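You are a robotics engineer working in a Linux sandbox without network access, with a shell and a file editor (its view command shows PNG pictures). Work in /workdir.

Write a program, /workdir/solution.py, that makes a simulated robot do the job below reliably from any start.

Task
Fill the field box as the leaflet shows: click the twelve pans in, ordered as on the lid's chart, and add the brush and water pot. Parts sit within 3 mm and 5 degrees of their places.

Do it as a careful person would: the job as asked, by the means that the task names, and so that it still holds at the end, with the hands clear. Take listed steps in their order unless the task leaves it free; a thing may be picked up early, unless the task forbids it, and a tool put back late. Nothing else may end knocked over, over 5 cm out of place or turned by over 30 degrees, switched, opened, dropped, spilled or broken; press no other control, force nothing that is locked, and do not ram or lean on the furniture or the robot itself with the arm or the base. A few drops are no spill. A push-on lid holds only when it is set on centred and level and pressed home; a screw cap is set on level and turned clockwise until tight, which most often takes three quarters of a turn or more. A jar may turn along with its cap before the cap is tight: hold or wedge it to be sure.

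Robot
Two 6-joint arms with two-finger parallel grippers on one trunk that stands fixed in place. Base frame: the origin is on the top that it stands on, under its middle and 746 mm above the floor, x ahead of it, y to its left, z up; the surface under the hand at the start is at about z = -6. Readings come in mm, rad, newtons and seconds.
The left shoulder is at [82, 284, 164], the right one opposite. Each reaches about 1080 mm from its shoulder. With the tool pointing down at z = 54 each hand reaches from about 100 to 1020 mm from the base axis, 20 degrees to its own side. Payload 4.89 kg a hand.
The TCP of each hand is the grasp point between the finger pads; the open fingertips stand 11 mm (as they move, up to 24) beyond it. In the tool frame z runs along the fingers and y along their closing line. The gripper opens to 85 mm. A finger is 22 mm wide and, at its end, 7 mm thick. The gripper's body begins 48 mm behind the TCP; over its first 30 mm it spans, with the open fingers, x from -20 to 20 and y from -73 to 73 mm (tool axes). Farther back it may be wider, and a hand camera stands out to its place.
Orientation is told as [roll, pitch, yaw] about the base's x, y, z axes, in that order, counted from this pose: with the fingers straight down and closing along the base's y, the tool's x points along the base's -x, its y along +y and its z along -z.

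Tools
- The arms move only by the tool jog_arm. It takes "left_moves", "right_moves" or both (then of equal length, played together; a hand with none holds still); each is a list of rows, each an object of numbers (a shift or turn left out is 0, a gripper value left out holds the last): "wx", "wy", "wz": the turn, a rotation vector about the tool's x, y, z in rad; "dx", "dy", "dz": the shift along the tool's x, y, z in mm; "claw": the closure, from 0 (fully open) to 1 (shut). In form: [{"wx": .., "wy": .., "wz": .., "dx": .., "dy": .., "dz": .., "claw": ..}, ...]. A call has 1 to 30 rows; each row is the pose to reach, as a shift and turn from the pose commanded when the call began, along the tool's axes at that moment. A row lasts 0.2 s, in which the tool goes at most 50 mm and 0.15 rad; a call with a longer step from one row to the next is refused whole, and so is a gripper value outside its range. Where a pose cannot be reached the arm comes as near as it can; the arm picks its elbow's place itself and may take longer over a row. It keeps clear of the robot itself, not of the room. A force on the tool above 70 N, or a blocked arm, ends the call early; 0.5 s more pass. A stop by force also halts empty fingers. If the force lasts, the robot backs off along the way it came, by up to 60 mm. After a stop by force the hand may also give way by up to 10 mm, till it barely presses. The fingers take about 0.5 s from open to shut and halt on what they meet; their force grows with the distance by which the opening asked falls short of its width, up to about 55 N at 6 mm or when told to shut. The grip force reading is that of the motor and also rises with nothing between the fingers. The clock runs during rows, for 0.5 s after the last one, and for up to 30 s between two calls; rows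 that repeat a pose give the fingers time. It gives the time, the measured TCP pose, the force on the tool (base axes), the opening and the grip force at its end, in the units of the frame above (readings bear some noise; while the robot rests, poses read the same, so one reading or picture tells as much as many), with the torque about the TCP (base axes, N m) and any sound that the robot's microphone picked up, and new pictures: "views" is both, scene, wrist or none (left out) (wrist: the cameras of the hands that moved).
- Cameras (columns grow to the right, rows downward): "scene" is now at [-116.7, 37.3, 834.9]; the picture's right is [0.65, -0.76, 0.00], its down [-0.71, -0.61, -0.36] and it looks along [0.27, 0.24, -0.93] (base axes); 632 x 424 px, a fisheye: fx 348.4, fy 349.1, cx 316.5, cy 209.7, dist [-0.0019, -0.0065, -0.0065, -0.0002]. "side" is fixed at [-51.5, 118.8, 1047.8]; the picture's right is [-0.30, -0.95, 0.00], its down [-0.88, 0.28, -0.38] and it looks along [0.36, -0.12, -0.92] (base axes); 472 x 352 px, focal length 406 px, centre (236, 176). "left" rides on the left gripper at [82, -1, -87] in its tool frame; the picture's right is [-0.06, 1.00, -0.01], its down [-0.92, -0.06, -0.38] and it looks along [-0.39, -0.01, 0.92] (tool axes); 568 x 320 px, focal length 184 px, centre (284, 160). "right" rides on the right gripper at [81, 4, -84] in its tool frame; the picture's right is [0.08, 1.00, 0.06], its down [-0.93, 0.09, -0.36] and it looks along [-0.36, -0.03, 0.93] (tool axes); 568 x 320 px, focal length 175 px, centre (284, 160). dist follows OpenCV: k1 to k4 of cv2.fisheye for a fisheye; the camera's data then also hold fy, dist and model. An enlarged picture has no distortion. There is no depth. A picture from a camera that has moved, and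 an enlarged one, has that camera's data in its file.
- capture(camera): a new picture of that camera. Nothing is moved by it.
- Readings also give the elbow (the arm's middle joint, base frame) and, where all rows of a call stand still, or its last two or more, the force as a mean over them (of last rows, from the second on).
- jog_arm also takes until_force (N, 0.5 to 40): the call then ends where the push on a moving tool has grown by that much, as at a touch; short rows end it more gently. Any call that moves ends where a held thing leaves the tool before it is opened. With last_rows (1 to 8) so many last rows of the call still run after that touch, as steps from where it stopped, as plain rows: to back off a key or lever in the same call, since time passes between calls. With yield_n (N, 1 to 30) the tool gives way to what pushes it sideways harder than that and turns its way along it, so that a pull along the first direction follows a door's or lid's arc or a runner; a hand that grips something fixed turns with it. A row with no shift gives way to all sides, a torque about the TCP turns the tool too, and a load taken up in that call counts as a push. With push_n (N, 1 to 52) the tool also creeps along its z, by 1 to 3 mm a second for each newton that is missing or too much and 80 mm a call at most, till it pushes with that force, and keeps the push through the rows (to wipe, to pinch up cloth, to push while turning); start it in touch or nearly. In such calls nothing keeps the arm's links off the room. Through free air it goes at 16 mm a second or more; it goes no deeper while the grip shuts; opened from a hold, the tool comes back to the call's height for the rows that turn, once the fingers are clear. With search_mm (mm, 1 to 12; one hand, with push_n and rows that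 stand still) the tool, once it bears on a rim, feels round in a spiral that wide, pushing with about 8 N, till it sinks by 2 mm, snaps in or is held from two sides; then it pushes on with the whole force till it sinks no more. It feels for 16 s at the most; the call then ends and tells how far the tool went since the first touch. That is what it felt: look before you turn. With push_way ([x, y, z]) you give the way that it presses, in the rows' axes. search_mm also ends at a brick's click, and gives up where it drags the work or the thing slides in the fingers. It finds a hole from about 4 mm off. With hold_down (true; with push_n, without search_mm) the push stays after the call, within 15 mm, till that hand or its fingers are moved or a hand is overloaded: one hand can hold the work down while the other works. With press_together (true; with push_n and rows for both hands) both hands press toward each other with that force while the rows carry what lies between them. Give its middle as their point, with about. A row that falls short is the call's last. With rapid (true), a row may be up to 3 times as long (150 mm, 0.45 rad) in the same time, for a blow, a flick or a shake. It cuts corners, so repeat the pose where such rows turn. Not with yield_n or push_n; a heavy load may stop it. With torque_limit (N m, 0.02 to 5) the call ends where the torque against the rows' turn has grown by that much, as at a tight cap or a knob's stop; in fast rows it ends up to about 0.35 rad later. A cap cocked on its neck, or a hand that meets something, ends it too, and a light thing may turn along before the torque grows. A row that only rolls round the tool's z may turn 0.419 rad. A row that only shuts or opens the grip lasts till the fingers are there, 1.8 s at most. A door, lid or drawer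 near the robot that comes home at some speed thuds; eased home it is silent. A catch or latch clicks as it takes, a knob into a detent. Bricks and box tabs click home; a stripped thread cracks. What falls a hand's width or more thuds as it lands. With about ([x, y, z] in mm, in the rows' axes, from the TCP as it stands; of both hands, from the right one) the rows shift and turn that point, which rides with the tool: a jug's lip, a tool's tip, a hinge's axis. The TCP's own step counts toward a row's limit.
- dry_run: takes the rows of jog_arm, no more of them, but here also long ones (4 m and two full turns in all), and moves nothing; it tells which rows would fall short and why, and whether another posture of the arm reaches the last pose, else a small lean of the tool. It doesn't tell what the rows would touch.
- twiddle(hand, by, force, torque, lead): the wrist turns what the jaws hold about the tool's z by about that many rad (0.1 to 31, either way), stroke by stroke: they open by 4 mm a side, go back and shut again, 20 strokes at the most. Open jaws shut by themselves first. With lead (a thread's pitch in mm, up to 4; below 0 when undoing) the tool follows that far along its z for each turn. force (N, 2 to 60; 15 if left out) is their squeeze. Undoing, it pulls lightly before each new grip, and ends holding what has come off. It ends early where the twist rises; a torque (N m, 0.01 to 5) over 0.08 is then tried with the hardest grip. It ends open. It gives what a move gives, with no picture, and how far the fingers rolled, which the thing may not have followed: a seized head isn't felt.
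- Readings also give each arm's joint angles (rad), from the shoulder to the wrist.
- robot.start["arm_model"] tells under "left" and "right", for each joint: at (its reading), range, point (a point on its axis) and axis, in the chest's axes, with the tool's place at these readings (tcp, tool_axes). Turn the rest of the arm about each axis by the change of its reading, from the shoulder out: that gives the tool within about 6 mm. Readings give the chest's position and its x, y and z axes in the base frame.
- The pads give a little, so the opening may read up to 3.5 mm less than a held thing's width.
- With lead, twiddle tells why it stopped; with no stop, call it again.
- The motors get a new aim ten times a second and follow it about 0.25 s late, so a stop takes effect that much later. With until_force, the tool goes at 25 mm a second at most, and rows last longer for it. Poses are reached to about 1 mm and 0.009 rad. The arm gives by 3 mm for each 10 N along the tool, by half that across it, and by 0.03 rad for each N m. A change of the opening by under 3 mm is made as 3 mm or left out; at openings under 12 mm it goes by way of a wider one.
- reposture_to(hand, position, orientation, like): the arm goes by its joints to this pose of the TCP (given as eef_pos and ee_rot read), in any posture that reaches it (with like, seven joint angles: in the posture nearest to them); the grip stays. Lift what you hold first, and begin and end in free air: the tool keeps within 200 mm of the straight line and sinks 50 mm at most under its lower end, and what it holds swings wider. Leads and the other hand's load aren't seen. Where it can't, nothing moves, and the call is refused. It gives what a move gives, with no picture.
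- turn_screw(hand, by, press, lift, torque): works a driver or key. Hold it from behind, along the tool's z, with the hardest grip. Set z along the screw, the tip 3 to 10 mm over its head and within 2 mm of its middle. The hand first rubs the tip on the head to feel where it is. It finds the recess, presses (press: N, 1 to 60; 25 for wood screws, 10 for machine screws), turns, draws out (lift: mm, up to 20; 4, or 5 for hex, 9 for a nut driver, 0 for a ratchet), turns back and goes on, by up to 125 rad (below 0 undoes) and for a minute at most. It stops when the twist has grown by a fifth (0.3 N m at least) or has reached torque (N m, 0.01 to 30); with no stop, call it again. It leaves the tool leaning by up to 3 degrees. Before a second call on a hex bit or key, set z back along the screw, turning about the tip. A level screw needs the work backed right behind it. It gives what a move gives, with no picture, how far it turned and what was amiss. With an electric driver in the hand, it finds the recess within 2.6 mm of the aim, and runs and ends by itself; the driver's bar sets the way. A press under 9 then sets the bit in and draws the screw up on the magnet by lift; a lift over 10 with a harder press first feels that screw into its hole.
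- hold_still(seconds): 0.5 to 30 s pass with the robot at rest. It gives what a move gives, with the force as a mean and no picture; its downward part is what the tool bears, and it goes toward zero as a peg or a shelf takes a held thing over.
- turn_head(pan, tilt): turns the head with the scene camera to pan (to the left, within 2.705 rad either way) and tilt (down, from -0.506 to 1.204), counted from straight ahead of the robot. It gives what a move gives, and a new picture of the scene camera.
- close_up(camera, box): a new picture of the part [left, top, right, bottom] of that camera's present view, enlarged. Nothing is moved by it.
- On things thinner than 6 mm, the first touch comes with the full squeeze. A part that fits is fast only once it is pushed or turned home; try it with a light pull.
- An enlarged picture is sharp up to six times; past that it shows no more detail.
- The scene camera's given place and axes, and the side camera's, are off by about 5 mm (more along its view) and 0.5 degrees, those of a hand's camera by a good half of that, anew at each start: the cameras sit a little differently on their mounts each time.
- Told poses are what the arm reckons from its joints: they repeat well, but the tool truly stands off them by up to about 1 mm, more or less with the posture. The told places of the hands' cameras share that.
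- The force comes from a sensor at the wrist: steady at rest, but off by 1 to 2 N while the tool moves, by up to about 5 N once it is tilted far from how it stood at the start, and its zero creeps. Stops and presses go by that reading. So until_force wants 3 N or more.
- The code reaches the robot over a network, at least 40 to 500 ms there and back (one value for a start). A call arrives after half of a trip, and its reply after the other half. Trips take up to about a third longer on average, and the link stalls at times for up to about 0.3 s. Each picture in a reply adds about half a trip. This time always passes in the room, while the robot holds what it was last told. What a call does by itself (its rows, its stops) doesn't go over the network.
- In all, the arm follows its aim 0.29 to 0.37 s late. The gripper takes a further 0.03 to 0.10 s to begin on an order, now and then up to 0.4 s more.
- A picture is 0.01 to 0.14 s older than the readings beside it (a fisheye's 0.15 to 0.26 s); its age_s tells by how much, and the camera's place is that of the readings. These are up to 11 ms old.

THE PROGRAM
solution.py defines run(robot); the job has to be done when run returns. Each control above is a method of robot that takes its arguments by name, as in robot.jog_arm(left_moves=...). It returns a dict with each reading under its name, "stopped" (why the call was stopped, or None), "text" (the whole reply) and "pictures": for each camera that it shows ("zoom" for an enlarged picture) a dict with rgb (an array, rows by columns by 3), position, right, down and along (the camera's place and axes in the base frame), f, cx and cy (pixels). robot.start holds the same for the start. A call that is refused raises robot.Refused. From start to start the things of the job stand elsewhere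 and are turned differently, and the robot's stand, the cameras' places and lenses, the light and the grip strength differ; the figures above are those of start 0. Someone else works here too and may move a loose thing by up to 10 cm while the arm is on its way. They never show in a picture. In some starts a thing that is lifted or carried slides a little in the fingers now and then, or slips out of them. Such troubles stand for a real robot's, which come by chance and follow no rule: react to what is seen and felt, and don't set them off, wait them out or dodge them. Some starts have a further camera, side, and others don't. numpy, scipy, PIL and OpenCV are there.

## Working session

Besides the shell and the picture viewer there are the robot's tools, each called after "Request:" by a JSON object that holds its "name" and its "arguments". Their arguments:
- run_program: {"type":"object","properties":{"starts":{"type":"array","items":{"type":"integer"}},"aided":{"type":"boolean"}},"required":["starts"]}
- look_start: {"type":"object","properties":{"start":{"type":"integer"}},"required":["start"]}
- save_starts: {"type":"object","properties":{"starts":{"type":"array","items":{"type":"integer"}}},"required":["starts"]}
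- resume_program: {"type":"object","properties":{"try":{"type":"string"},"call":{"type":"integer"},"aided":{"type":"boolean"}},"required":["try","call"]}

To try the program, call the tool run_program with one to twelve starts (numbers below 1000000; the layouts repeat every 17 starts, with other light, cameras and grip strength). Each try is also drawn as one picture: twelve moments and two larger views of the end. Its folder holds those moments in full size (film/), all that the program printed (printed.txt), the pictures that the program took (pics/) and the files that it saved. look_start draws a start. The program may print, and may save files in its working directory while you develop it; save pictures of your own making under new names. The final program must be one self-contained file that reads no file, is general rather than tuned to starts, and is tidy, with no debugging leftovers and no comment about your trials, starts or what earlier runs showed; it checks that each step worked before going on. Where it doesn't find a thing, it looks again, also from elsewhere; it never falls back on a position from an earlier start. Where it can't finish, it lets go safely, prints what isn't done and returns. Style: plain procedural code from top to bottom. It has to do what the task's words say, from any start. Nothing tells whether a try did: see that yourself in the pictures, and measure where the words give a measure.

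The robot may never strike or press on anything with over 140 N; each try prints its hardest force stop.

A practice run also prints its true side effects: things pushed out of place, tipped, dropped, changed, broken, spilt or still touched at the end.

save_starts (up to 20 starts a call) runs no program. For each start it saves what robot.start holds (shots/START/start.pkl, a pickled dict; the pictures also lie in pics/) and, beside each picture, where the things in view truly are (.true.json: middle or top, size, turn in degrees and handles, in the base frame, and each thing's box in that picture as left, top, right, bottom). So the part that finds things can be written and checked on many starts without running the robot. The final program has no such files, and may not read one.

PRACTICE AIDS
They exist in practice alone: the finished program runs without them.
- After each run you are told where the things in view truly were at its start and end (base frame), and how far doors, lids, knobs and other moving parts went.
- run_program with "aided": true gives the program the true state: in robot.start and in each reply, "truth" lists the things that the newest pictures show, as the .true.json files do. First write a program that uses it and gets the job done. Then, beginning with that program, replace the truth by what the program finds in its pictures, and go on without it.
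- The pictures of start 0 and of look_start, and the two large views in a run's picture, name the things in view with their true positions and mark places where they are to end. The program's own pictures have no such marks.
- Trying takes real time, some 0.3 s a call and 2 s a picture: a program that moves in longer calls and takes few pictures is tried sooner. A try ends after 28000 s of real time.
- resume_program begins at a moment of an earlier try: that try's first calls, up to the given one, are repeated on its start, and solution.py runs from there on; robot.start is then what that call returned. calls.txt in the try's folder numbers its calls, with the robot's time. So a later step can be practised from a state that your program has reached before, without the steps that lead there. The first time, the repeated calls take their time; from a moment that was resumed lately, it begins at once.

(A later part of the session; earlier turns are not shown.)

```bash
cd /workdir; for R in $(ls -d runs/*|tail -3); do echo $R; sed -e "s/(left hand)://; s/; the comm[^{]*//; s/{'until_force': \([0-9]\)}/U\1/; s/ {}//g; s/   0\.    //g" $R/printed.txt | cut -c1-200 ; done
```

```text
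runs/007_start0
box [295.5947  89.2673  -3.2152  -1.7492   0.935    1.8745  -0.8207  -0.1151   0.0016  -0.0022  -0.0008] 456 0.048
[297.6 100.3  12.8] U4 [297.3, 100.2, 23.1] F [0.5, 0.2, 1.5] w 0.0 44.8 t 28.9 stopped in row 22  touch; the 
dz 1.911478049269356
[ 1.89701415 -0.08861036 -1.88071799  0.00162356 -0.00223949 -0.0008379 ]
===== vermilion
pan [416.31 360.42   9.79] [ -0.   -0.  -16.1] 1.0
[416.3 360.4  27.8] U5 [416.5, 360.4, 27.7] F [0.3, -0.3, 1.1] w 42.0 0.0 t 44.2 None
[416.3 360.4  27.8] [416.5, 360.4, 27.7] F [0.5, -0.2, 1.1] w 28.0 54.6 t 46.2 None
grasp [ 0.2621678  -0.03283057 17.91097551]
box [295.5864  89.6032  -1.342   -1.7499   0.935 ] 134 0.063
pan [289.04  55.66  62.34] [-0.2 -100.3] 1.0
in hand [ 0.26289389 -0.15998799 18.15537162] -0.003984361677019432
[325.4  95.3  33.8] [325.2, 95.5, 33.9] F [0.1, -0.6, 1.1] w 28.0 54.3 t 58.3 None
[325.4  95.3  23.8] U4 [325.7, 95.2, 28.9] F [-0.1, -0.3, 2.0] w 28.0 55.1 t 61.7 stopped in row 8  touch; the c
[325.4  95.3  26.9] [325.8, 95.2, 28.6] F [-0.5, 0.2, 6.1] w 28.0 54.5 t 63.7 None
[325.4  95.3  24.9] [325.4, 95.6, 27.7] F [-2.5, 2.3, 10.1] w 28.0 54.7 t 65.7 None {'heard': 'snap'}
[325.4  95.3  27.7] [325.3, 95.6, 27.8] F [0.7, -0.2, 0.6] w 28.0 54.6 t 67.7 None
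[325.4  95.3  27.7] [325.3, 95.6, 27.7] F [0.6, -0.5, 0.5] w 34.0 0.0 t 69.7 None
pan [325.22  95.97  10.09] [  -0.    -0.  -100.2] 1.0
seated [-12.34614985  29.97702159  12.22379406] 0.0003476464109066768
===== magenta
pan [323.47 310.23  10.3 ] [-0.  -130.2] 1.0
[323.5 310.2  28.3] U5 [323.7, 310.3, 28.1] F [0.5, 0.4, 1.8] w 42.0 0.0 t 89.1 None
[323.5 310.2  28.3] [323.8, 310.3, 28.1] F [0.4, 0.1, 1.8] w 28.0 54.8 t 91.1 None
grasp [-0.28201672 -0.187676   17.80190125]
box [295.5812  89.4126  -1.4698  -1.7491   0.935 ] 133 0.053
pan [289.21  54.88  61.28] [-0.5 -100.9] 1.0
in hand [-0.33760003 -0.15784236 18.63949622] -0.005468183587800768
[321.3  72.2  33.6] [321.5, 72.3, 34.5] F [1.3, -0.1, 2.7] w 28.0 54.4 t 102.6 None
[321.3  72.2  23.6] U4 [321.3, 72.6, 30.6] F [0.2, 0.5, -1.7] w 28.0 55.0 t 105.5 stopped in row 5  touch; the c
[321.3  72.2  28.6] [321.5, 72.4, 30.4] F [-0.3, 0.1, 2.0] w 28.0 55.0 t 107.6 None
[321.3  72.2  26.6] [321.7, 72.8, 29.4] F [-1.1, 1.0, 6.4] w 28.0 54.9 t 109.6 None
[321.3  72.2  24.6] [321.7, 72.7, 29.3] F [-1.9, 1.6, 12.0] w 28.0 55.0 t 111.6 None
[321.3  72.2  22.6] [321.1, 72.3, 28.2] F [-3.3, 2.5, 15.9] w 28.0 54.4 t 113.5 None {'heard': 'snap'}
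[321.3  72.2  28.2] [320.9, 72.4, 28.3] F [1.0, 0.2, -1.7] w 28.0 55.0 t 115.8 None
[321.3  72.2  28.2] [321.3, 72.5, 28.3] F [-0.1, -0.3, 0.7] w 33.5 0.1 t 117.2 stopped in row 1  the force on the tool passed its limit at 70 N (the readings {'stops so far': '1, the hardest at 70 N'}
pan [318.27  71.22  10.08] [  -0.    -0.  -100.1] 1.0
seated [14.84526989 27.33316106 12.35787089] 0.002381362999923864
===== leaf
pan [412.49 266.65  10.08] [  0.   -0.  -41.1] 1.0
[412.5 266.6  28.1] U5 [412.4, 266.8, 27.5] F [0.4, 0.0, 0.8] w 41.5 0.0 t 134.5 None {'stops so far': '1, the hardest at 70 N'}
[412.5 266.6  28.1] [412.4, 266.8, 27.6] F [0.8, 0.2, 1.2] w 28.0 55.1 t 136.6 None {'stops so far': '1, the hardest at 70 N'}
grasp [-0.2577217  -0.05395328 17.52162389]
box [292.7101  86.8394  -1.4957  -1.7659   0.935 ] 131 0.059
pan [288.83  55.17  62.06] [  -0.    -0.6 -100.2] 1.0
in hand [-0.28594071 -0.17194043 18.03884188] -0.0018489797552532217
[273.3 125.2  33.2] [273.2, 125.0, 35.8] F [-1.7, 1.3, 8.6] w 28.0 55.2 t 148.3 None {'stops so far': '1, the hardest at 70 N'}
[273.3 125.2  23.2] U4 [273.4, 124.5, 31.1] F [0.6, -0.2, 1.4] w 28.0 54.9 t 151.3 stopped in row 6  touch; the c {'stops so far': '1, the hardest at 70 N'}
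[273.3 125.2  29.1] [273.2, 124.6, 31.1] F [1.1, -1.2, 6.4] w 28.0 55.0 t 153.3 None {'stops so far': '1, the hardest at 70 N'}
[273.3 125.2  27.1] [273.3, 124.5, 31.1] F [-1.0, 1.5, 12.7] w 28.0 54.8 t 155.3 None {'stops so far': '1, the hardest at 70 N'}
[273.3 125.2  25.1] [273.3, 124.5, 31.0] F [-0.4, -0.3, 15.5] w 28.0 54.6 t 157.3 None {'stops so far': '1, the hardest at 70 N'}
[273.3 125.2  23.1] [273.4, 124.4, 30.9] F [-1.0, 0.7, 21.2] w 28.0 55.4 t 159.3 None {'stops so far': '1, the hardest at 70 N'}
[273.3 125.2  21.1] [273.4, 124.5, 30.6] F [-3.7, 3.3, 31.4] w 28.0 55.2 t 161.4 None {'stops so far': '1, the hardest at 70 N'}
[273.3 125.2  19.1] [273.5, 124.8, 29.9] F [-3.9, 3.2, 31.5] w 28.0 54.9 t 163.4 None {'stops so far': '1, the hardest at 70 N'}
[273.3 125.2  17.1] [273.6, 125.0, 29.2] F [-4.4, 3.3, 34.8] w 28.0 54.8 t 165.4 None {'stops so far': '1, the hardest at 70 N'}
[273.3 125.2  29.2] [272.8, 125.2, 29.2] F [0.9, -1.0, 0.5] w 28.0 54.8 t 168.5 None {'stops so far': '1, the hardest at 70 N'}
[273.3 125.2  29.2] [272.8, 125.2, 29.2] F [1.0, 0.2, 0.4] w 34.0 0.1 t 170.5 None {'stops so far': '1, the hardest at 70 N'}
pan [271.75 127.55  11.37] [  -0.    -0.  -100.8] 1.0
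seated [-38.37139724 -30.43075869  13.75991463] 0.006271384255304824
===== buff
pan [133.11 117.11   4.95] [ -0.   -0.  -38.7] 1.0
[133.1 117.1  22.9] U5 [133.3, 117.2, 23.4] F [0.3, 0.0, 0.6] w 42.0 0.0 t 187.3 None {'stops so far': '1, the hardest at 70 N'}
[133.1 117.1  22.9] [133.3, 117.1, 23.5] F [0.4, 0.1, 0.8] w 28.0 55.4 t 189.3 None {'stops so far': '1, the hardest at 70 N'}
grasp [ 0.05766996 -0.07340369 18.54838939]
box [292.9459  89.2713  -1.542   -1.7757   0.935 ] 135 0.058
pan [285.59  53.17  60.86] [  -0.    -0.9 -101. ] 0.9375
in hand [-0.09828534 -0.16104612 19.64975477] 7.183142078059923e-05
[267.5 106.   34.2] [267.5, 106.3, 34.4] F [0.1, -0.1, 1.0] w 28.0 54.6 t 201.0 None {'stops so far': '1, the hardest at 70 N'}
[267.5 106.   24.2] U4 [268.0, 105.9, 30.2] F [0.4, 0.2, 1.7] w 28.0 55.1 t 204.1 stopped in row 7  touch; the c {'stops so far': '1, the hardest at 70 N'}
[267.5 106.   28.2] [267.9, 106.1, 30.0] F [0.5, -0.2, 6.3] w 28.0 55.3 t 206.1 None {'stops so far': '1, the hardest at 70 N'}
[267.5 106.   26.2] [267.5, 106.4, 29.1] F [-0.9, 0.6, 10.5] w 28.0 55.1 t 208.2 None {'heard': 'snap', 'stops so far': '1, the hardest at 70 N'}
[267.5 106.   29.1] [267.5, 106.4, 29.1] F [0.5, -0.7, 1.3] w 28.0 54.6 t 210.2 None {'stops so far': '1, the hardest at 70 N'}
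[267.5 106.   29.1] [267.5, 106.4, 29.1] F [0.4, -0.4, 1.2] w 34.0 0.1 t 212.2 None {'stops so far': '1, the hardest at 70 N'}
pan [267.34 106.52  10.56] [  -0.    -0.  -101.9] 1.0
seated [-12.49398185 -30.57220828  12.94150835] -0.0029552099696159573
===== sepia
pan [417.69 480.81   4.44] [  0.   -0.  -36.6] 1.0
[417.7 480.8  22.4] U5 [416.9, 481.1, 21.4] F [0.6, -0.7, 0.6] w 42.0 0.0 t 230.5 None {'stops so far': '1, the hardest at 70 N'}
[417.7 480.8  22.4] [417.0, 481.1, 21.6] F [0.7, -0.6, 0.5] w 28.0 54.7 t 232.6 None {'stops so far': '1, the hardest at 70 N'}
grasp [-0.68987535  0.20786681 17.16535554]
box [292.619   89.3732  -1.5705  -1.7772   0.935 ] 134 0.06
pan [285.27  54.44  62.38] [  -0.    -0.5 -101.7] 1.0
in hand [-0.89306828 -0.16294036 17.79554005] -0.005245464166633296
[262.2  82.1  32.8] [262.3, 82.7, 32.8] F [-0.4, -0.2, 0.7] w 28.0 54.1 t 245.2 None {'stops so far': '1, the hardest at 70 N'}
[262.2  82.1  22.8] U4 [262.3, 82.7, 31.0] F [0.5, 0.0, 0.3] w 28.0 54.8 t 248.1 stopped in row 5  touch; the c {'stops so far': '1, the hardest at 70 N'}
[262.2  82.1  29. ] [262.4, 82.7, 31.0] F [-0.1, 1.0, 5.6] w 28.0 54.2 t 250.1 None {'stops so far': '1, the hardest at 70 N'}
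[262.2  82.1  27. ] [262.4, 82.6, 31.0] F [-0.8, 2.0, 10.8] w 28.0 54.7 t 252.1 None {'stops so far': '1, the hardest at 70 N'}
[262.2  82.1  25. ] [262.5, 82.5, 31.0] F [-4.3, 3.8, 18.7] w 28.0 55.3 t 254.1 None {'stops so far': '1, the hardest at 70 N'}
[262.2  82.1  23. ] [262.5, 82.3, 30.9] F [-5.6, 5.7, 25.5] w 28.0 54.6 t 256.0 None {'stops so far': '1, the hardest at 70 N'}
[262.2  82.1  21. ] [262.5, 82.3, 30.8] F [-4.7, 5.7, 27.8] w 28.0 54.9 t 258.0 None {'stops so far': '1, the hardest at 70 N'}
[262.2  82.1  19. ] [262.5, 82.3, 30.5] F [-7.5, 8.7, 37.7] w 28.0 54.5 t 260.0 None {'stops so far': '1, the hardest at 70 N'}
[262.2  82.1  17. ] [262.6, 82.5, 30.1] F [-6.8, 8.2, 37.8] w 28.0 54.7 t 262.0 None {'stops so far': '1, the hardest at 70 N'}
[262.2  82.1  30.1] [262.4, 82.4, 30.0] F [-0.9, 0.3, 0.9] w 28.0 54.7 t 264.9 None {'stops so far': '1, the hardest at 70 N'}
[262.2  82.1  30.1] [262.4, 82.4, 30.1] F [-0.3, 0.1, 0.6] w 34.0 0.1 t 266.9 None {'stops so far': '1, the hardest at 70 N'}
pan [265.86  83.19  11.32] [  -0.    -0.  -100.1] 1.0
seated [ 12.33863024 -26.65957589  13.7833484 ] 0.029569069193090325
runs/007_start17
box [295.7538  89.0525   3.7978  -1.7527   0.935    1.6828   0.6463   0.3714   0.0067   0.0036   0.001 ] 357 0.039
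[297.8 100.1  19.8] U4 [298.0, 100.6, 23.1] F [0.4, -0.2, 0.0] w 0.0 65.3 t 29.0 stopped in row 29  touch; the 
dz -5.101497588123841
[ 1.82055991 -1.81112509  4.83981868  0.0067378   0.00357165  0.00099438]
===== vermilion
pan [416.62 360.23   9.47] [  0.    0.  -16.3] 1.0
[416.6 360.2  27.4] U5 [416.7, 360.7, 27.8] F [-0.3, 0.0, -0.4] w 42.1 0.0 t 43.2 None
[416.6 360.2  27.4] [416.7, 360.7, 28.1] F [-0.6, 0.1, 0.6] w 28.1 75.9 t 45.1 None
grasp [-0.05729695 -0.50788697 18.63296119]
box [295.645   89.1966  -1.3193  -1.7529   0.935 ] 100 0.075
pan [288.4   55.53  61.42] [-0.3 -100.4] 1.0
in hand [ 0.08240236 -0.35784074 18.65225129] -0.004194431195291282
[325.5  95.2  34.5] [325.5, 96.3, 35.0] F [-0.2, 0.3, 0.2] w 28.1 75.7 t 56.1 None
[325.5  95.2  24.5] U4 [325.7, 95.8, 29.2] F [0.0, 0.0, 0.7] w 28.1 76.1 t 59.1 stopped in row 8  touch; the c
[325.5  95.2  27.2] [326.0, 95.5, 29.0] F [-0.6, 0.4, 5.0] w 28.1 75.3 t 60.9 None
[325.5  95.2  25.2] [325.7, 95.7, 28.1] F [-1.4, 1.0, 9.2] w 28.1 75.5 t 62.8 None {'heard': 'snap'}
[325.5  95.2  28.1] [325.7, 95.7, 28.1] F [0.6, -0.3, 0.3] w 28.1 75.9 t 64.6 None
[325.5  95.2  28.1] [325.7, 95.7, 28.1] F [0.2, 0.1, -0.1] w 33.6 0.1 t 66.5 None
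pan [325.2   95.77   9.92] [ 0.  -100.3] 1.0
seated [-12.64052584  29.80924781  12.01573255] 0.0016128499997678514
===== magenta
pan [323.06 309.97   9.55] [-0.  -130.4] 1.0
[323.1 310.   27.5] U5 [323.0, 310.3, 27.9] F [0.4, -0.3, 0.5] w 41.6 0.0 t 84.1 None
[323.1 310.   27.5] [323.1, 310.3, 28.0] F [0.3, -0.5, 0.5] w 28.1 75.8 t 85.9 None
grasp [-0.31028322  0.2223977  18.44791769]
box [295.9107  89.3258  -1.1959  -1.7522   0.935 ] 100 0.063
pan [288.52  54.67  61.52] [-0.7 -100.8] 1.0
in hand [-0.51854616 -0.36093422 18.53131205] -0.004402148180472576
[321.6  72.1  34.5] [321.8, 72.3, 34.7] F [0.4, -0.4, 0.4] w 28.1 75.3 t 96.2 None
[321.6  72.1  24.5] U4 [321.7, 73.1, 29.1] F [0.7, 0.4, 0.8] w 28.1 75.8 t 99.3 stopped in row 9  touch; the c
[321.6  72.1  27.1] [321.8, 73.1, 29.0] F [-1.1, 0.8, 5.1] w 28.1 76.2 t 101.2 None
[321.6  72.1  25.1] [321.4, 73.2, 28.3] F [-2.8, 2.1, 9.8] w 28.1 75.5 t 103.0 None {'heard': 'snap'}
[321.6  72.1  28.3] [321.6, 72.7, 28.3] F [-0.3, 0.3, 0.1] w 28.1 75.7 t 104.9 None
[321.6  72.1  28.3] [321.4, 72.7, 27.6] F [-1.2, 0.6, -2.3] w 33.6 0.4 t 106.7 None
pan [320.68  68.71  10.85] [-0.  -103.9] 0.5
seated [16.90826492 30.03211673 12.88180149] -0.06132705387752968
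===== leaf
pan [408.96 261.01  10.03] [  0.   -0.  -42.6] 0.5
===== buff
pan [133.51 116.7    4.62] [  0.   -0.  -38.9] 1.0
[133.5 116.7  22.6] U5 [133.1, 117.3, 22.6] F [0.5, -0.4, -0.6] w 42.3 0.0 t 128.5 None
[133.5 116.7  22.6] [133.2, 117.2, 22.7] F [0.2, 0.1, 0.1] w 28.1 75.8 t 130.6 None
grasp [-0.59664936 -0.22927214 18.07672369]
box [270.416  220.798  155.7356  -1.7614   0.935 ] 6 0.0
pan [289.15  54.39  59.48] [  -0.    -0.6 -100.7] 0.96875
in hand [-1.03522666 -0.36443078 20.17036787] -0.006568852179949847
[245.3 238.1 193.1] [245.7, 238.5, 193.1] F [-0.1, 0.0, -0.5] w 28.1 75.7 t 141.9 None
[245.3 238.1 183.1] U4 [245.7, 238.4, 183.2] F [-0.2, -0.3, -0.9] w 28.1 75.6 t 145.4 None
[245.3 238.1 181.1] [245.7, 238.6, 181.0] F [0.4, -0.2, -1.1] w 28.1 75.7 t 147.3 None
[245.3 238.1 179.1] [245.8, 238.4, 178.9] F [0.4, 0.3, -0.2] w 28.1 75.5 t 149.1 None
[245.3 238.1 177.1] [245.8, 238.4, 176.9] F [0.1, -0.4, -0.4] w 28.1 75.5 t 150.9 None
[245.3 238.1 175.1] [246.0, 238.6, 175.0] F [-0.4, -0.2, -0.4] w 28.1 75.7 t 152.8 None
[245.3 238.1 173.1] [245.8, 238.3, 173.0] F [0.0, 0.0, -0.3] w 28.1 75.7 t 154.6 None
[245.3 238.1 171.1] [245.7, 238.3, 171.2] F [-0.2, 0.3, -0.1] w 28.1 75.7 t 156.5 None
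[245.3 238.1 169.1] [245.9, 238.3, 169.0] F [0.2, 0.3, -0.6] w 28.1 76.0 t 158.3 None
[245.3 238.1 169. ] [245.9, 238.3, 169.0] F [0.5, 0.4, -0.6] w 28.1 75.5 t 159.9 None
[245.3 238.1 169. ] [245.9, 238.3, 168.9] F [0.3, 0.2, -0.2] w 33.6 0.0 t 161.7 None {'heard': 'thud'}
pan [244.72 237.18 166.96] [ 0.  -100.9] 0.0
seated [-12.  -30.3  12. ] 0.0
===== sepia
pan [417.85 480.42   4.17] [  0.   -0.  -36.9] 1.0
[417.8 480.4  22.2] U5 [418.4, 480.6, 22.4] F [-0.2, 0.1, -0.4] w 41.6 0.1 t 178.3 None
[417.8 480.4  22.2] [418.4, 480.6, 22.5] F [0.0, 0.0, -0.4] w 28.1 75.2 t 180.2 None
grasp [ 0.36699564 -0.47678058 18.33285329]
box [270.416  220.798  155.7356  -1.7614   0.935 ] 6 0.0
pan [262.94 187.    61.15] [-0.2 -101.2] 1.0
in hand [ 0.22080419 -0.34884477 18.75704006] -0.006517191466268946
[239.9 212.  191.3] [239.9, 212.6, 190.9] F [0.3, -0.3, -0.3] w 28.1 75.5 t 191.2 None
[239.9 212.  181.3] U4 [240.2, 212.7, 181.6] F [0.3, 0.4, -0.7] w 28.1 75.4 t 194.7 None
[239.9 212.  179.3] [240.1, 212.6, 179.5] F [0.3, 0.0, -0.4] w 28.1 75.2 t 196.6 None
[239.9 212.  177.3] [240.0, 212.5, 177.2] F [0.0, 0.0, -0.2] w 28.1 75.7 t 198.4 None
[239.9 212.  175.3] [240.2, 212.6, 175.1] F [-0.3, -0.6, -0.3] w 28.1 75.5 t 200.3 None
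[239.9 212.  173.3] [240.2, 212.6, 173.4] F [0.2, -0.1, -0.4] w 28.1 74.9 t 202.1 None
[239.9 212.  171.3] [240.1, 212.5, 171.1] F [-0.2, -0.3, -0.6] w 28.1 75.7 t 203.9 None
[239.9 212.  169.3] [240.1, 212.8, 168.7] F [0.0, -0.5, -0.3] w 28.1 75.6 t 205.8 None
[239.9 212.  167.3] [240.0, 212.6, 167.0] F [0.0, 0.0, -0.7] w 28.1 75.8 t 207.6 None
[239.9 212.  167. ] [240.0, 212.6, 167.1] F [-0.2, -0.4, -1.0] w 28.1 75.5 t 209.2 None
[239.9 212.  167. ] [240.0, 212.6, 167.0] F [-0.5, -0.2, -1.0] w 33.6 0.0 t 211.1 None {'heard': 'thud, thud'}
pan [239.94 212.39 166.96] [ 0.  -100.9] 0.0
seated [ 15.  -30.3  12. ] 0.0
runs/007_start34
box [295.7349  89.3178  -2.2719  -1.7469   0.9359  -0.0563  -1.8324  -0.5593  -0.0071   0.0008   0.0005] 420 0.048
[297.7 100.4  13.7] U4 [297.6, 100.6, 22.9] F [0.4, 0.4, 0.7] w 0.0 63.6 t 25.6 stopped in row 22  touch; the 
dz 0.7681555591161637
[-0.10164343 -1.5232565  -1.26105691 -0.0071485   0.00077849  0.00047074]
===== vermilion
pan [416.26 360.29   9.72] [  0.   0. -16.] 1.0
[416.3 360.3  27.7] U5 [416.4, 360.1, 27.6] F [0.2, 0.5, 0.1] w 41.6 0.0 t 38.7 None
[416.3 360.3  27.7] [416.4, 360.1, 27.8] F [-0.2, 0.3, 0.6] w 28.1 73.9 t 40.4 None
grasp [ 0.15428751  0.14098554 18.07583744]
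box [295.7298  89.4521  -1.4407  -1.7474   0.9359] 133 0.051
pan [288.49  55.25  61.17] [-0.5 -100.2] 1.0
in hand [ 0.03999759 -0.59317082 18.64657664] -0.00454554847476385
[325.6  95.4  33.9] [325.0, 95.5, 34.5] F [0.3, 0.3, -0.1] w 28.1 73.7 t 50.3 None
[325.6  95.4  23.9] U4 [325.6, 95.3, 29.1] F [-0.4, 1.2, 0.7] w 28.1 73.1 t 52.9 stopped in row 7  touch; the c
[325.6  95.4  27.1] [325.8, 95.3, 28.9] F [-1.1, 1.7, 5.6] w 28.1 73.7 t 54.6 None
[325.6  95.4  25.1] [325.5, 95.5, 28.1] F [-2.3, 1.9, 9.0] w 28.1 73.5 t 56.2 None {'heard': 'snap'}
[325.6  95.4  28.1] [325.5, 95.5, 28.1] F [-0.1, 0.3, 0.4] w 28.1 73.6 t 57.8 None
[325.6  95.4  28.1] [325.5, 95.5, 28.1] F [-0.5, 0.3, 0.1] w 33.6 0.1 t 59.6 None
pan [325.48  95.93  10.16] [  -0.    -0.  -100.2] 1.0
seated [-12.39769918  30.07583221  12.39333606] -0.0009404729909119336
===== magenta
pan [323.38 309.78  10.  ] [-0.  -130.1] 1.0
[323.4 309.8  28. ] U5 [323.4, 310.1, 27.6] F [-0.2, 0.7, 0.4] w 41.6 0.1 t 75.6 None
[323.4 309.8  28. ] [323.5, 310.1, 27.8] F [-0.3, 0.3, -0.5] w 28.1 74.0 t 77.2 None
grasp [-0.26613455  0.0765223  17.80336444]
box [295.7423  89.3896  -1.4853  -1.7477   0.9359] 133 0.048
pan [288.52  54.37  61.37] [-0.1 -100.4] 1.0
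in hand [-0.46528213 -0.59575228 18.63346837] -0.00234275364626213
[321.5  72.2  33.5] [321.8, 72.5, 34.5] F [1.5, -0.6, 2.2] w 28.1 73.8 t 86.3 None
[321.5  72.2  23.5] U4 [322.1, 72.5, 32.6] F [1.7, 0.6, -0.9] w 28.1 73.5 t 88.1 stopped in row 4  touch; the c
[321.5  72.2  30.6] [321.9, 72.3, 32.6] F [2.6, 0.4, 1.4] w 28.1 74.2 t 89.7 None
[321.5  72.2  28.6] [321.7, 73.2, 30.8] F [2.7, 4.0, 3.4] w 28.1 74.1 t 91.4 None
[321.5  72.2  26.6] [321.9, 73.2, 29.2] F [3.3, 4.2, 4.3] w 28.1 73.8 t 93.0 None
[321.5  72.2  24.6] [322.0, 73.3, 28.9] F [2.4, 6.0, 10.4] w 28.1 73.5 t 94.6 None
[321.5  72.2  22.6] [321.6, 73.0, 28.1] F [0.2, 5.5, 13.0] w 28.1 73.6 t 96.3 None {'heard': 'snap'}
[321.5  72.2  28.1] [321.9, 72.7, 29.2] F [1.6, 3.0, -0.4] w 28.1 73.8 t 98.1 None {'heard': 'pop'}
[321.5  72.2  28.1] [321.7, 72.5, 29.9] F [0.7, 0.3, 2.1] w 33.6 0.1 t 99.9 None
pan [316.28  73.74  10.85] [  -0.    -0.  -102.7] 1.0
seated [12.59868573 24.53973    13.18399932] -0.044032867629338446
===== leaf
pan [412.52 266.27   9.75] [  0.   -0.  -40.9] 1.0
[412.5 266.3  27.7] U5 [412.5, 266.2, 28.6] F [-0.3, 0.6, -0.1] w 41.6 0.1 t 114.1 None
[412.5 266.3  27.7] [412.5, 266.2, 28.8] F [-0.2, 0.5, 0.3] w 28.1 73.8 t 115.7 None
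grasp [ 0.03127214  0.02799184 19.0508513 ]
box [291.4885  90.4423  -1.5469  -1.7975   0.9359] 133 0.056
pan [288.93  55.24  61.66] [  -0.    -0.5 -100.1] 1.0
in hand [-0.04436095 -0.59356158 19.42627402] -0.0016920436987473142
[273.2 129.2  34.7] [273.1, 129.3, 36.4] F [-0.9, 0.7, 2.5] w 28.1 73.5 t 125.2 None
[273.2 129.2  24.7] U4 [273.1, 129.3, 36.5] F [-0.5, 0.6, 2.0] w 28.1 73.7 t 127.0 stopped in row 4  touch; the c
[273.2 129.2  34.5] [273.0, 129.3, 36.0] F [-1.9, 1.2, 6.1] w 28.1 73.5 t 128.6 None
[273.2 129.2  32.5] [272.5, 129.4, 34.9] F [-4.6, 1.8, 9.4] w 28.1 74.2 t 130.2 None
[273.2 129.2  30.5] [272.5, 129.4, 34.2] F [-7.1, 1.6, 14.3] w 28.1 73.8 t 131.8 None
[273.2 129.2  28.5] [271.8, 129.7, 30.0] F [-6.7, 1.4, 8.4] w 28.1 73.6 t 133.5 None
[273.2 129.2  26.5] [272.0, 129.9, 28.7] F [-7.1, 2.6, 11.5] w 28.1 73.5 t 135.1 None
[273.2 129.2  24.5] [272.0, 129.8, 28.7] F [-6.5, 6.3, 17.1] w 28.1 74.1 t 136.7 None {'heard': 'snap'}
[273.2 129.2  28.7] [272.0, 129.8, 28.7] F [-3.7, 4.4, 5.0] w 28.1 74.1 t 138.6 None
[273.2 129.2  28.7] [271.6, 130.5, 28.2] F [-1.2, 2.6, -0.5] w 33.6 0.0 t 140.6 None
[273.2 129.2  68.7] [273.0, 129.5, 68.0] F [-0.1, 0.9, -0.5] w 33.6 0.1 t 142.5 None {'heard': 'pop'}
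pan [273.3  130.24  21.61] [-0.  -104.8] 0.75
seated [-37.07036342 -28.49974379  24.74712023] -0.03232358391829426
===== buff
pan [133.46 116.7    4.69] [  0.   -0.  -38.7] 1.0
[133.5 116.7  22.7] U5 [133.0, 116.6, 22.3] F [-0.4, 0.8, -0.2] w 41.6 0.1 t 154.6 None
[133.5 116.7  22.7] [133.1, 116.4, 22.4] F [-0.2, 0.6, 3.5] w 28.1 73.9 t 156.3 None
grasp [-0.05406464  0.4935864  17.71163335]
box [293.6853  95.7484  -1.6747  -1.8324   0.9359] 97 0.046
pan [283.09  55.98  59.97] [  -0.    -0.6 -102.9] 0.96875
in hand [-0.48578216 -0.61247334 18.89844936] -0.003272619378203112
[269.2 114.   33.3] [268.8, 113.8, 32.2] F [-0.1, 0.7, -0.2] w 28.1 73.8 t 165.8 None
[269.2 114.   23.3] U4 [268.8, 114.5, 28.3] F [1.2, 0.5, -3.1] w 28.1 73.3 t 168.1 stopped in row 6  touch; the c {'heard': 'snap'}
[269.2 114.   28.3] [268.7, 114.5, 28.3] F [-1.3, 1.4, -2.2] w 28.1 73.7 t 169.6 None
[269.2 114.   28.3] [269.3, 114.2, 29.3] F [-0.1, 0.1, 0.5] w 33.6 0.0 t 171.2 None
pan [269.   114.35  10.32] [-0.  -104.9] 1.0
seated [-12.37565657 -30.61472026  12.81589077] 0.001856891377475467
===== sepia
pan [417.79 480.4    4.22] [  0.   -0.  -36.6] 1.0
[417.8 480.4  22.2] U5 [418.0, 480.3, 23.4] F [0.4, 0.5, 0.2] w 41.6 0.0 t 186.1 None
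[417.8 480.4  22.2] [418.1, 480.4, 23.5] F [-0.3, 0.5, 3.2] w 28.1 73.3 t 187.7 None
grasp [ 0.24950863 -0.18974622 19.28019535]
box [293.1028  95.8398  -1.3706  -1.8279   0.9359] 130 0.053
pan [284.21  61.72  60.78] [-0.3 -105. ] 1.0
in hand [ 0.09596706 -0.59151681 19.75224739] -0.0014686131020926751
[262.   89.2  35.1] [262.4, 89.4, 36.0] F [0.1, 0.5, 0.2] w 28.1 73.3 t 197.6 None
[262.   89.2  25.1] U4 [262.2, 89.3, 34.9] F [-0.6, 0.9, 0.5] w 28.1 73.7 t 199.4 stopped in row 3  touch; the c
[262.   89.2  32.9] [261.9, 89.2, 32.9] F [-2.1, 1.0, 2.0] w 28.1 74.0 t 201.1 None
[262.   89.2  30.9] [261.8, 89.2, 32.9] F [-2.4, 2.4, 6.6] w 28.1 73.8 t 202.7 None
[262.   89.2  28.9] [261.9, 89.2, 32.9] F [-3.9, 3.0, 12.2] w 28.1 74.4 t 204.3 None
[262.   89.2  26.9] [261.8, 89.1, 32.9] F [-3.0, 3.6, 16.2] w 28.1 73.9 t 205.9 None
[262.   89.2  24.9] [261.9, 88.9, 32.9] F [-4.6, 5.6, 24.9] w 28.1 73.5 t 207.6 None
[262.   89.2  22.9] [261.8, 88.7, 32.8] F [-6.9, 7.3, 31.8] w 28.1 73.6 t 209.2 None
[262.   89.2  20.9] [261.7, 88.7, 32.7] F [-5.6, 2.4, 30.5] w 28.1 73.5 t 210.8 None
[262.   89.2  32.7] [261.6, 89.4, 32.7] F [-1.3, -0.3, 0.4] w 28.1 73.9 t 213.2 None
[262.   89.2  32.7] [261.3, 89.4, 32.6] F [-2.0, 0.7, -0.3] w 33.6 0.1 t 214.9 None
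pan [265.78  89.91  12.84] [-0.  -103.7] 1.0
seated [ 13.54728544 -26.62023576  15.18612191] 0.018887120209610364
```

```bash
cd /workdir; ls; ls dev runs shots; cat dev/lib2.py
```

```text
dev
pics
runs
shots
solution.py
start0
dev:
a.png
b.png
fit0.py
last.sh
lib.py
lib2.py
m1.png
m2.png
m3.png
mont.py
ortho.py
summ.py
summ2.py
t.py
x0.pkl

runs:
002_start0
004_start0
005_start0
006_start0
007_start0
007_start17
007_start34

shots:
0
1
10
1000
11
12
13
14
15
16
17
18
19
2
20
20001
21
22
23
24
25
3
300002
34
35
36
37
4
5
51
52
6
68
7
8
9
999999
import numpy as np, cv2, pickle
np.set_printoptions(suppress=True,linewidth=200)
from scipy.spatial.transform import Rotation as Rot
from scipy.optimize import least_squares
R0=np.diag([-1.,1,-1])
S={'fix':{'left':np.zeros(6),'right':np.zeros(6)},'aim':{},'mount':{},'n':0}
def rz(a): return Rot.from_euler('z',a).as_matrix()
def down(yaw): return rz(yaw)@R0
def pose(h):
    r=S['r']; return np.array(r[h+'_eef_pos'],float), Rot.from_euler('xyz',r[h+'_ee_rot']).as_matrix()@R0
def tip(w): return np.sqrt(57.15**2-(w/2-5.3)**2)-32.5
def show(h,tag=''):
    r=S['r']
    print(tag,r[h+'_eef_pos'],'F',r[h+'_wrist_force'],'w',r[h+'_width'],r[h+'_grasp_force'],'t',r['time'],str(r['stopped'])[:90].replace('the force on the tool changed by as much as was asked','touch'),{k:v for k,v in r.items() if k not in S['keys'] and 'allow' not in k and 'mean' not in k and 'stopped' not in k})
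def go(robot,h,p=None,R=None,w=None,step=40,settle=2,quiet=False,**kw):
    p0,Ra=S['aim'][h]
    p=p0 if p is None else np.array(p,float); R=Ra if R is None else R
    assert p[2]>5 and (p[2]>40 or step<=3 or p[2]>=p0[2]-.01), p
    d=Ra.T@(p-p0); v=Rot.from_matrix(Ra.T@R).as_rotvec()
    n=max(1,int(np.ceil(max(np.linalg.norm(d)/step,np.linalg.norm(v)/0.14))))
    rows=[]
    for i in range(1,n+1+settle):
        row=dict(zip(('dx','dy','dz','wx','wy','wz'),map(float,np.r_[d,v]*min(i/n,1))))
        if w is not None: row['claw']=float(1-w/85)
        rows.append(row)
    r=S['r']=robot.jog_arm(**{h+'_moves':rows},**kw)
    S['aim'][h]=(p,R)
    if r['stopped'] or 'push_n' in kw: 
        q=pose(h)[0]; S['aim'][h]=(q if 'search_mm' in kw else np.r_[p[:2],q[2]],R)
    if not quiet or r['stopped'] or 'heard' in r: show(h,f'{np.round(p,1)} {kw}')
    return r
def init(robot):
    S['r']=robot.start; S['keys']=set(robot.start)
    for h in('left','right'):
        pic=robot.start['pictures'][h] if h in robot.start.get('pictures',{}) else robot.capture(camera=h)['pictures'][h]
        p,R=S['aim'][h]=pose(h)
        S['mount'][h]=(R.T@(pic['position']-p),R.T@np.array([pic['right'],pic['down'],pic['along']]).T,pic['f'])
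def corr(c,d): return dict(c,o=c['o']+c['A']@d[:3],A=c['A']@Rot.from_rotvec(d[3:]).as_matrix())
def proj(c,P):
    d=(np.asarray(P,float)-c['o'])@c['A']
    return c['c']+c['f']*d[...,:2]/d[...,2:]
def rays(c,U): return np.concatenate([(U-c['c'])/c['f'],np.ones(U.shape[:-1]+(1,))],-1)@c['A'].T
def back(c,U,z):
    d=rays(c,U); return c['o']+d*((z-c['o'][2])/d[...,2])[...,None]
def zoom(robot,h,P,rad):
    p,R=pose(h); t,A,f=S['mount'][h]
    c=dict(o=p+R@t,A=R@A,f=f,c=np.array([284,160.]))
    u=proj(c,P); r=f*rad/((np.array(P)-c['o'])@c['A'][:,2])
    box=[max(0,u[0]-r),max(0,u[1]-r),min(568,u[0]+r),min(320,u[1]+r)]
    q=robot.close_up(camera=h,box=[int(b) for b in box])['pictures']['zoom']
    c=dict(rgb=q['rgb'],o=q['position'],A=np.array([q['right'],q['down'],q['along']]).T,f=q['f'],c=np.array([q['cx'],q['cy']]))
    R=c['A']@A.T; c['tool']=(c['o']-R@t,R)
    c=corr(c,S['fix'][h])
    pickle.dump(c,open(f"z{S['n']:02d}.pkl",'wb')); S['n']+=1
    return c
def sample(img,U):
    return cv2.remap(img,(U[...,0]-.5).astype(np.float32),(U[...,1]-.5).astype(np.float32),cv2.INTER_LINEAR,borderValue=np.nan)
def rect(a,b,n=40,m=4):
    t=np.linspace(-1,1,n);P=[];N=[]
    for sg in(1,-1):
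        P+=[np.c_[t*(a-m),t*0+sg*b,t*0],np.c_[t*0+sg*a,t*(b-m),t*0]];N+=[np.tile([0,sg,0],(n,1)),np.tile([sg,0,0],(n,1))]
    return np.vstack(P),np.vstack(N).astype(float)
def pedges(c,P,N,rng):
    g=cv2.GaussianBlur(c['rgb'].astype(np.float32).mean(2),(0,0),0.8)
    t=np.linspace(-rng,rng,81)
    U=proj(c,P[:,None]+t[None,:,None]*N[:,None]); v=sample(g,U)
    ok=np.isfinite(v).all(1); v=np.nan_to_num(v)
    hi=np.median(v[:,:12],1); lo=np.percentile(v,12,1); mid=(hi+lo)/2
    k=np.argmax(v<mid[:,None],1); i=np.arange(len(P))
    f=((v[i,k-1]-mid)/(v[i,k-1]-v[i,k]+1e-9))[:,None]
    return U[i,k-1]*(1-f)+U[i,k]*f, ok&(k>0)&(lo<.45*hi)&(hi>50)
def fitbox(pics,b,free,cal=False):
    x=np.r_[b,np.zeros(6)]; P,N=rect(83,57.85); free=list(free)+(list(range(5,11)) if cal else [])
    for rng in(6,3,2):
        obs=[pedges(corr(c,x[5:]),x[:3]+x[4]*P@rz(x[3]).T,N@rz(x[3]).T,rng) for c in pics]
        def res(y):
            x[free]=y; W=x[:3]+x[4]*P@rz(x[3]).T; M=N@rz(x[3]).T
            return np.concatenate([((back(corr(c,x[5:]),U,x[2])-W)*M).sum(1)[ok] for c,(U,ok) in zip(pics,obs)]+[x[5:8]*.1,x[8:]*50])
        o=least_squares(res,x[free],loss='cauchy',f_scale=rng/10,x_scale='jac'); r=res(o.x)
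    print('box',np.round(x,4),len(r),np.round(np.median(abs(r)),3))
    return x[:5],x[5:]
def fitpan(c,p,yaw,s,dims=(8.95,14.45),free=(0,1,2,3)):
    g=cv2.GaussianBlur(c['rgb'].astype(np.float32).min(2),(0,0),0.8)
    x=np.r_[p,yaw,dims].astype(float); free=list(free)
    for rng in(5,2,1.5):
        P,N=rect(x[4],x[5],16,2); W=x[:3]+s*P@rz(x[3]).T; M=N@rz(x[3]).T
        t=np.arange(-rng-1.2,rng+1.21,0.1)
        U=proj(c,W[:,None]+t[None,:,None]*M[:,None]); v=np.nan_to_num(sample(g,U))
        ridge=v[:,12:-12]-np.maximum(v[:,:-24],v[:,24:]); k=np.argmax(cv2.blur(ridge,(9,1)),1)+12; i=np.arange(len(P))
        ok=ridge[i,k-12]>12
        d=np.gradient(v,axis=1); j=np.arange(0,12)
        a=np.maximum(d[i[:,None],k[:,None]-j],0)**3; b=np.maximum(-d[i[:,None],k[:,None]+j],0)**3
        ja=(a*j).sum(1)/(a.sum(1)+1e-9); jb=(b*j).sum(1)/(b.sum(1)+1e-9)
        Q=proj(c,W+(t[k]+0.05*(jb-ja))[:,None]*M)
        def res(y):
            x[free]=y; P,N=rect(x[4],x[5],16,2)
            return ((back(c,Q,x[2])-x[:3]-s*P@rz(x[3]).T)*(N@rz(x[3]).T)).sum(1)[ok]
        o=least_squares(res,x[free],loss='cauchy',f_scale=rng/10,x_scale='jac'); r=res(o.x)
    print('pan',np.round(x,3),ok.sum(),np.round(np.median(abs(r)),3),'rim',np.round(np.median((ja+jb).reshape(4,-1),1)*.1/s,2))
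    return x[:3],x[3]
def paint_edges(c,P,N,reach):
    g=cv2.GaussianBlur(c['rgb'].astype(np.float32).min(2),(0,0),0.8)
    t=np.arange(-reach-1,reach+1.01,0.1); i=np.arange(len(P))
    v=np.nan_to_num(sample(g,proj(c,P[:,None]+t[None,:,None]*N[:,None])))
    rise=np.log((v[:,14:-6]+25)/(v[:,6:-14]+25))
    first=rise>np.maximum(0.12,0.5*rise.max(1,keepdims=True))
    k=np.argmax(first,1)+10
    j=np.clip(k[:,None]+np.arange(-2,11),0,len(t)-1)
    w=np.maximum(np.gradient(v,axis=1)[i[:,None],j],0)**3+1e-9
    return proj(c,P+((w*t[j]).sum(1)/w.sum(1))[:,None]*N),first.any(1)
def fit_outline(c,p,R,pts,nrm,find,slack,reaches):
    x=np.zeros(6); slack=np.array(slack,float)
    place=lambda x:(p+R@x[:3],R@Rot.from_rotvec(x[3:]).as_matrix())
    for reach in reaches:
        q,Q=place(x); U,ok=find(c,q+pts@Q.T,nrm@Q.T,reach); D=rays(c,U)
        def res(x):
            q,Q=place(x); d=D@Q; o=(c['o']-q)@Q
            return ((o-d*o[2]/d[:,2:]-pts)*nrm).sum(1)
        for it in range(8):
            r=res(x); J=np.array([(res(x+e)-r)/1e-4 for e in np.eye(6)*1e-4]).T
            w=ok/(1+(r/max(0.1,reach*0.6**it))**2)**2/0.3**2
            x-=np.linalg.solve(J.T@(J*w[:,None])+np.diag(slack**-2.),J.T@(w*r)+x/slack**2)
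    r=res(x)
    return *place(x),(ok&(abs(r)<0.3)).mean()
def fitpan2(c,p,yaw,s,slack=(5,5,3,1e-3,1e-3,.2)):
    P,N=rect(8.4*s,13.9*s,16,2)
    q,Q,good=fit_outline(c,np.array(p,float),rz(yaw),P,N,paint_edges,slack,(4,2,1))
    print('pan',np.round(q,2),np.round(Rot.from_matrix(Q).as_euler('xyz',degrees=True),1),good)
    return q,np.arctan2(Q[1,0],Q[0,0]),good
```

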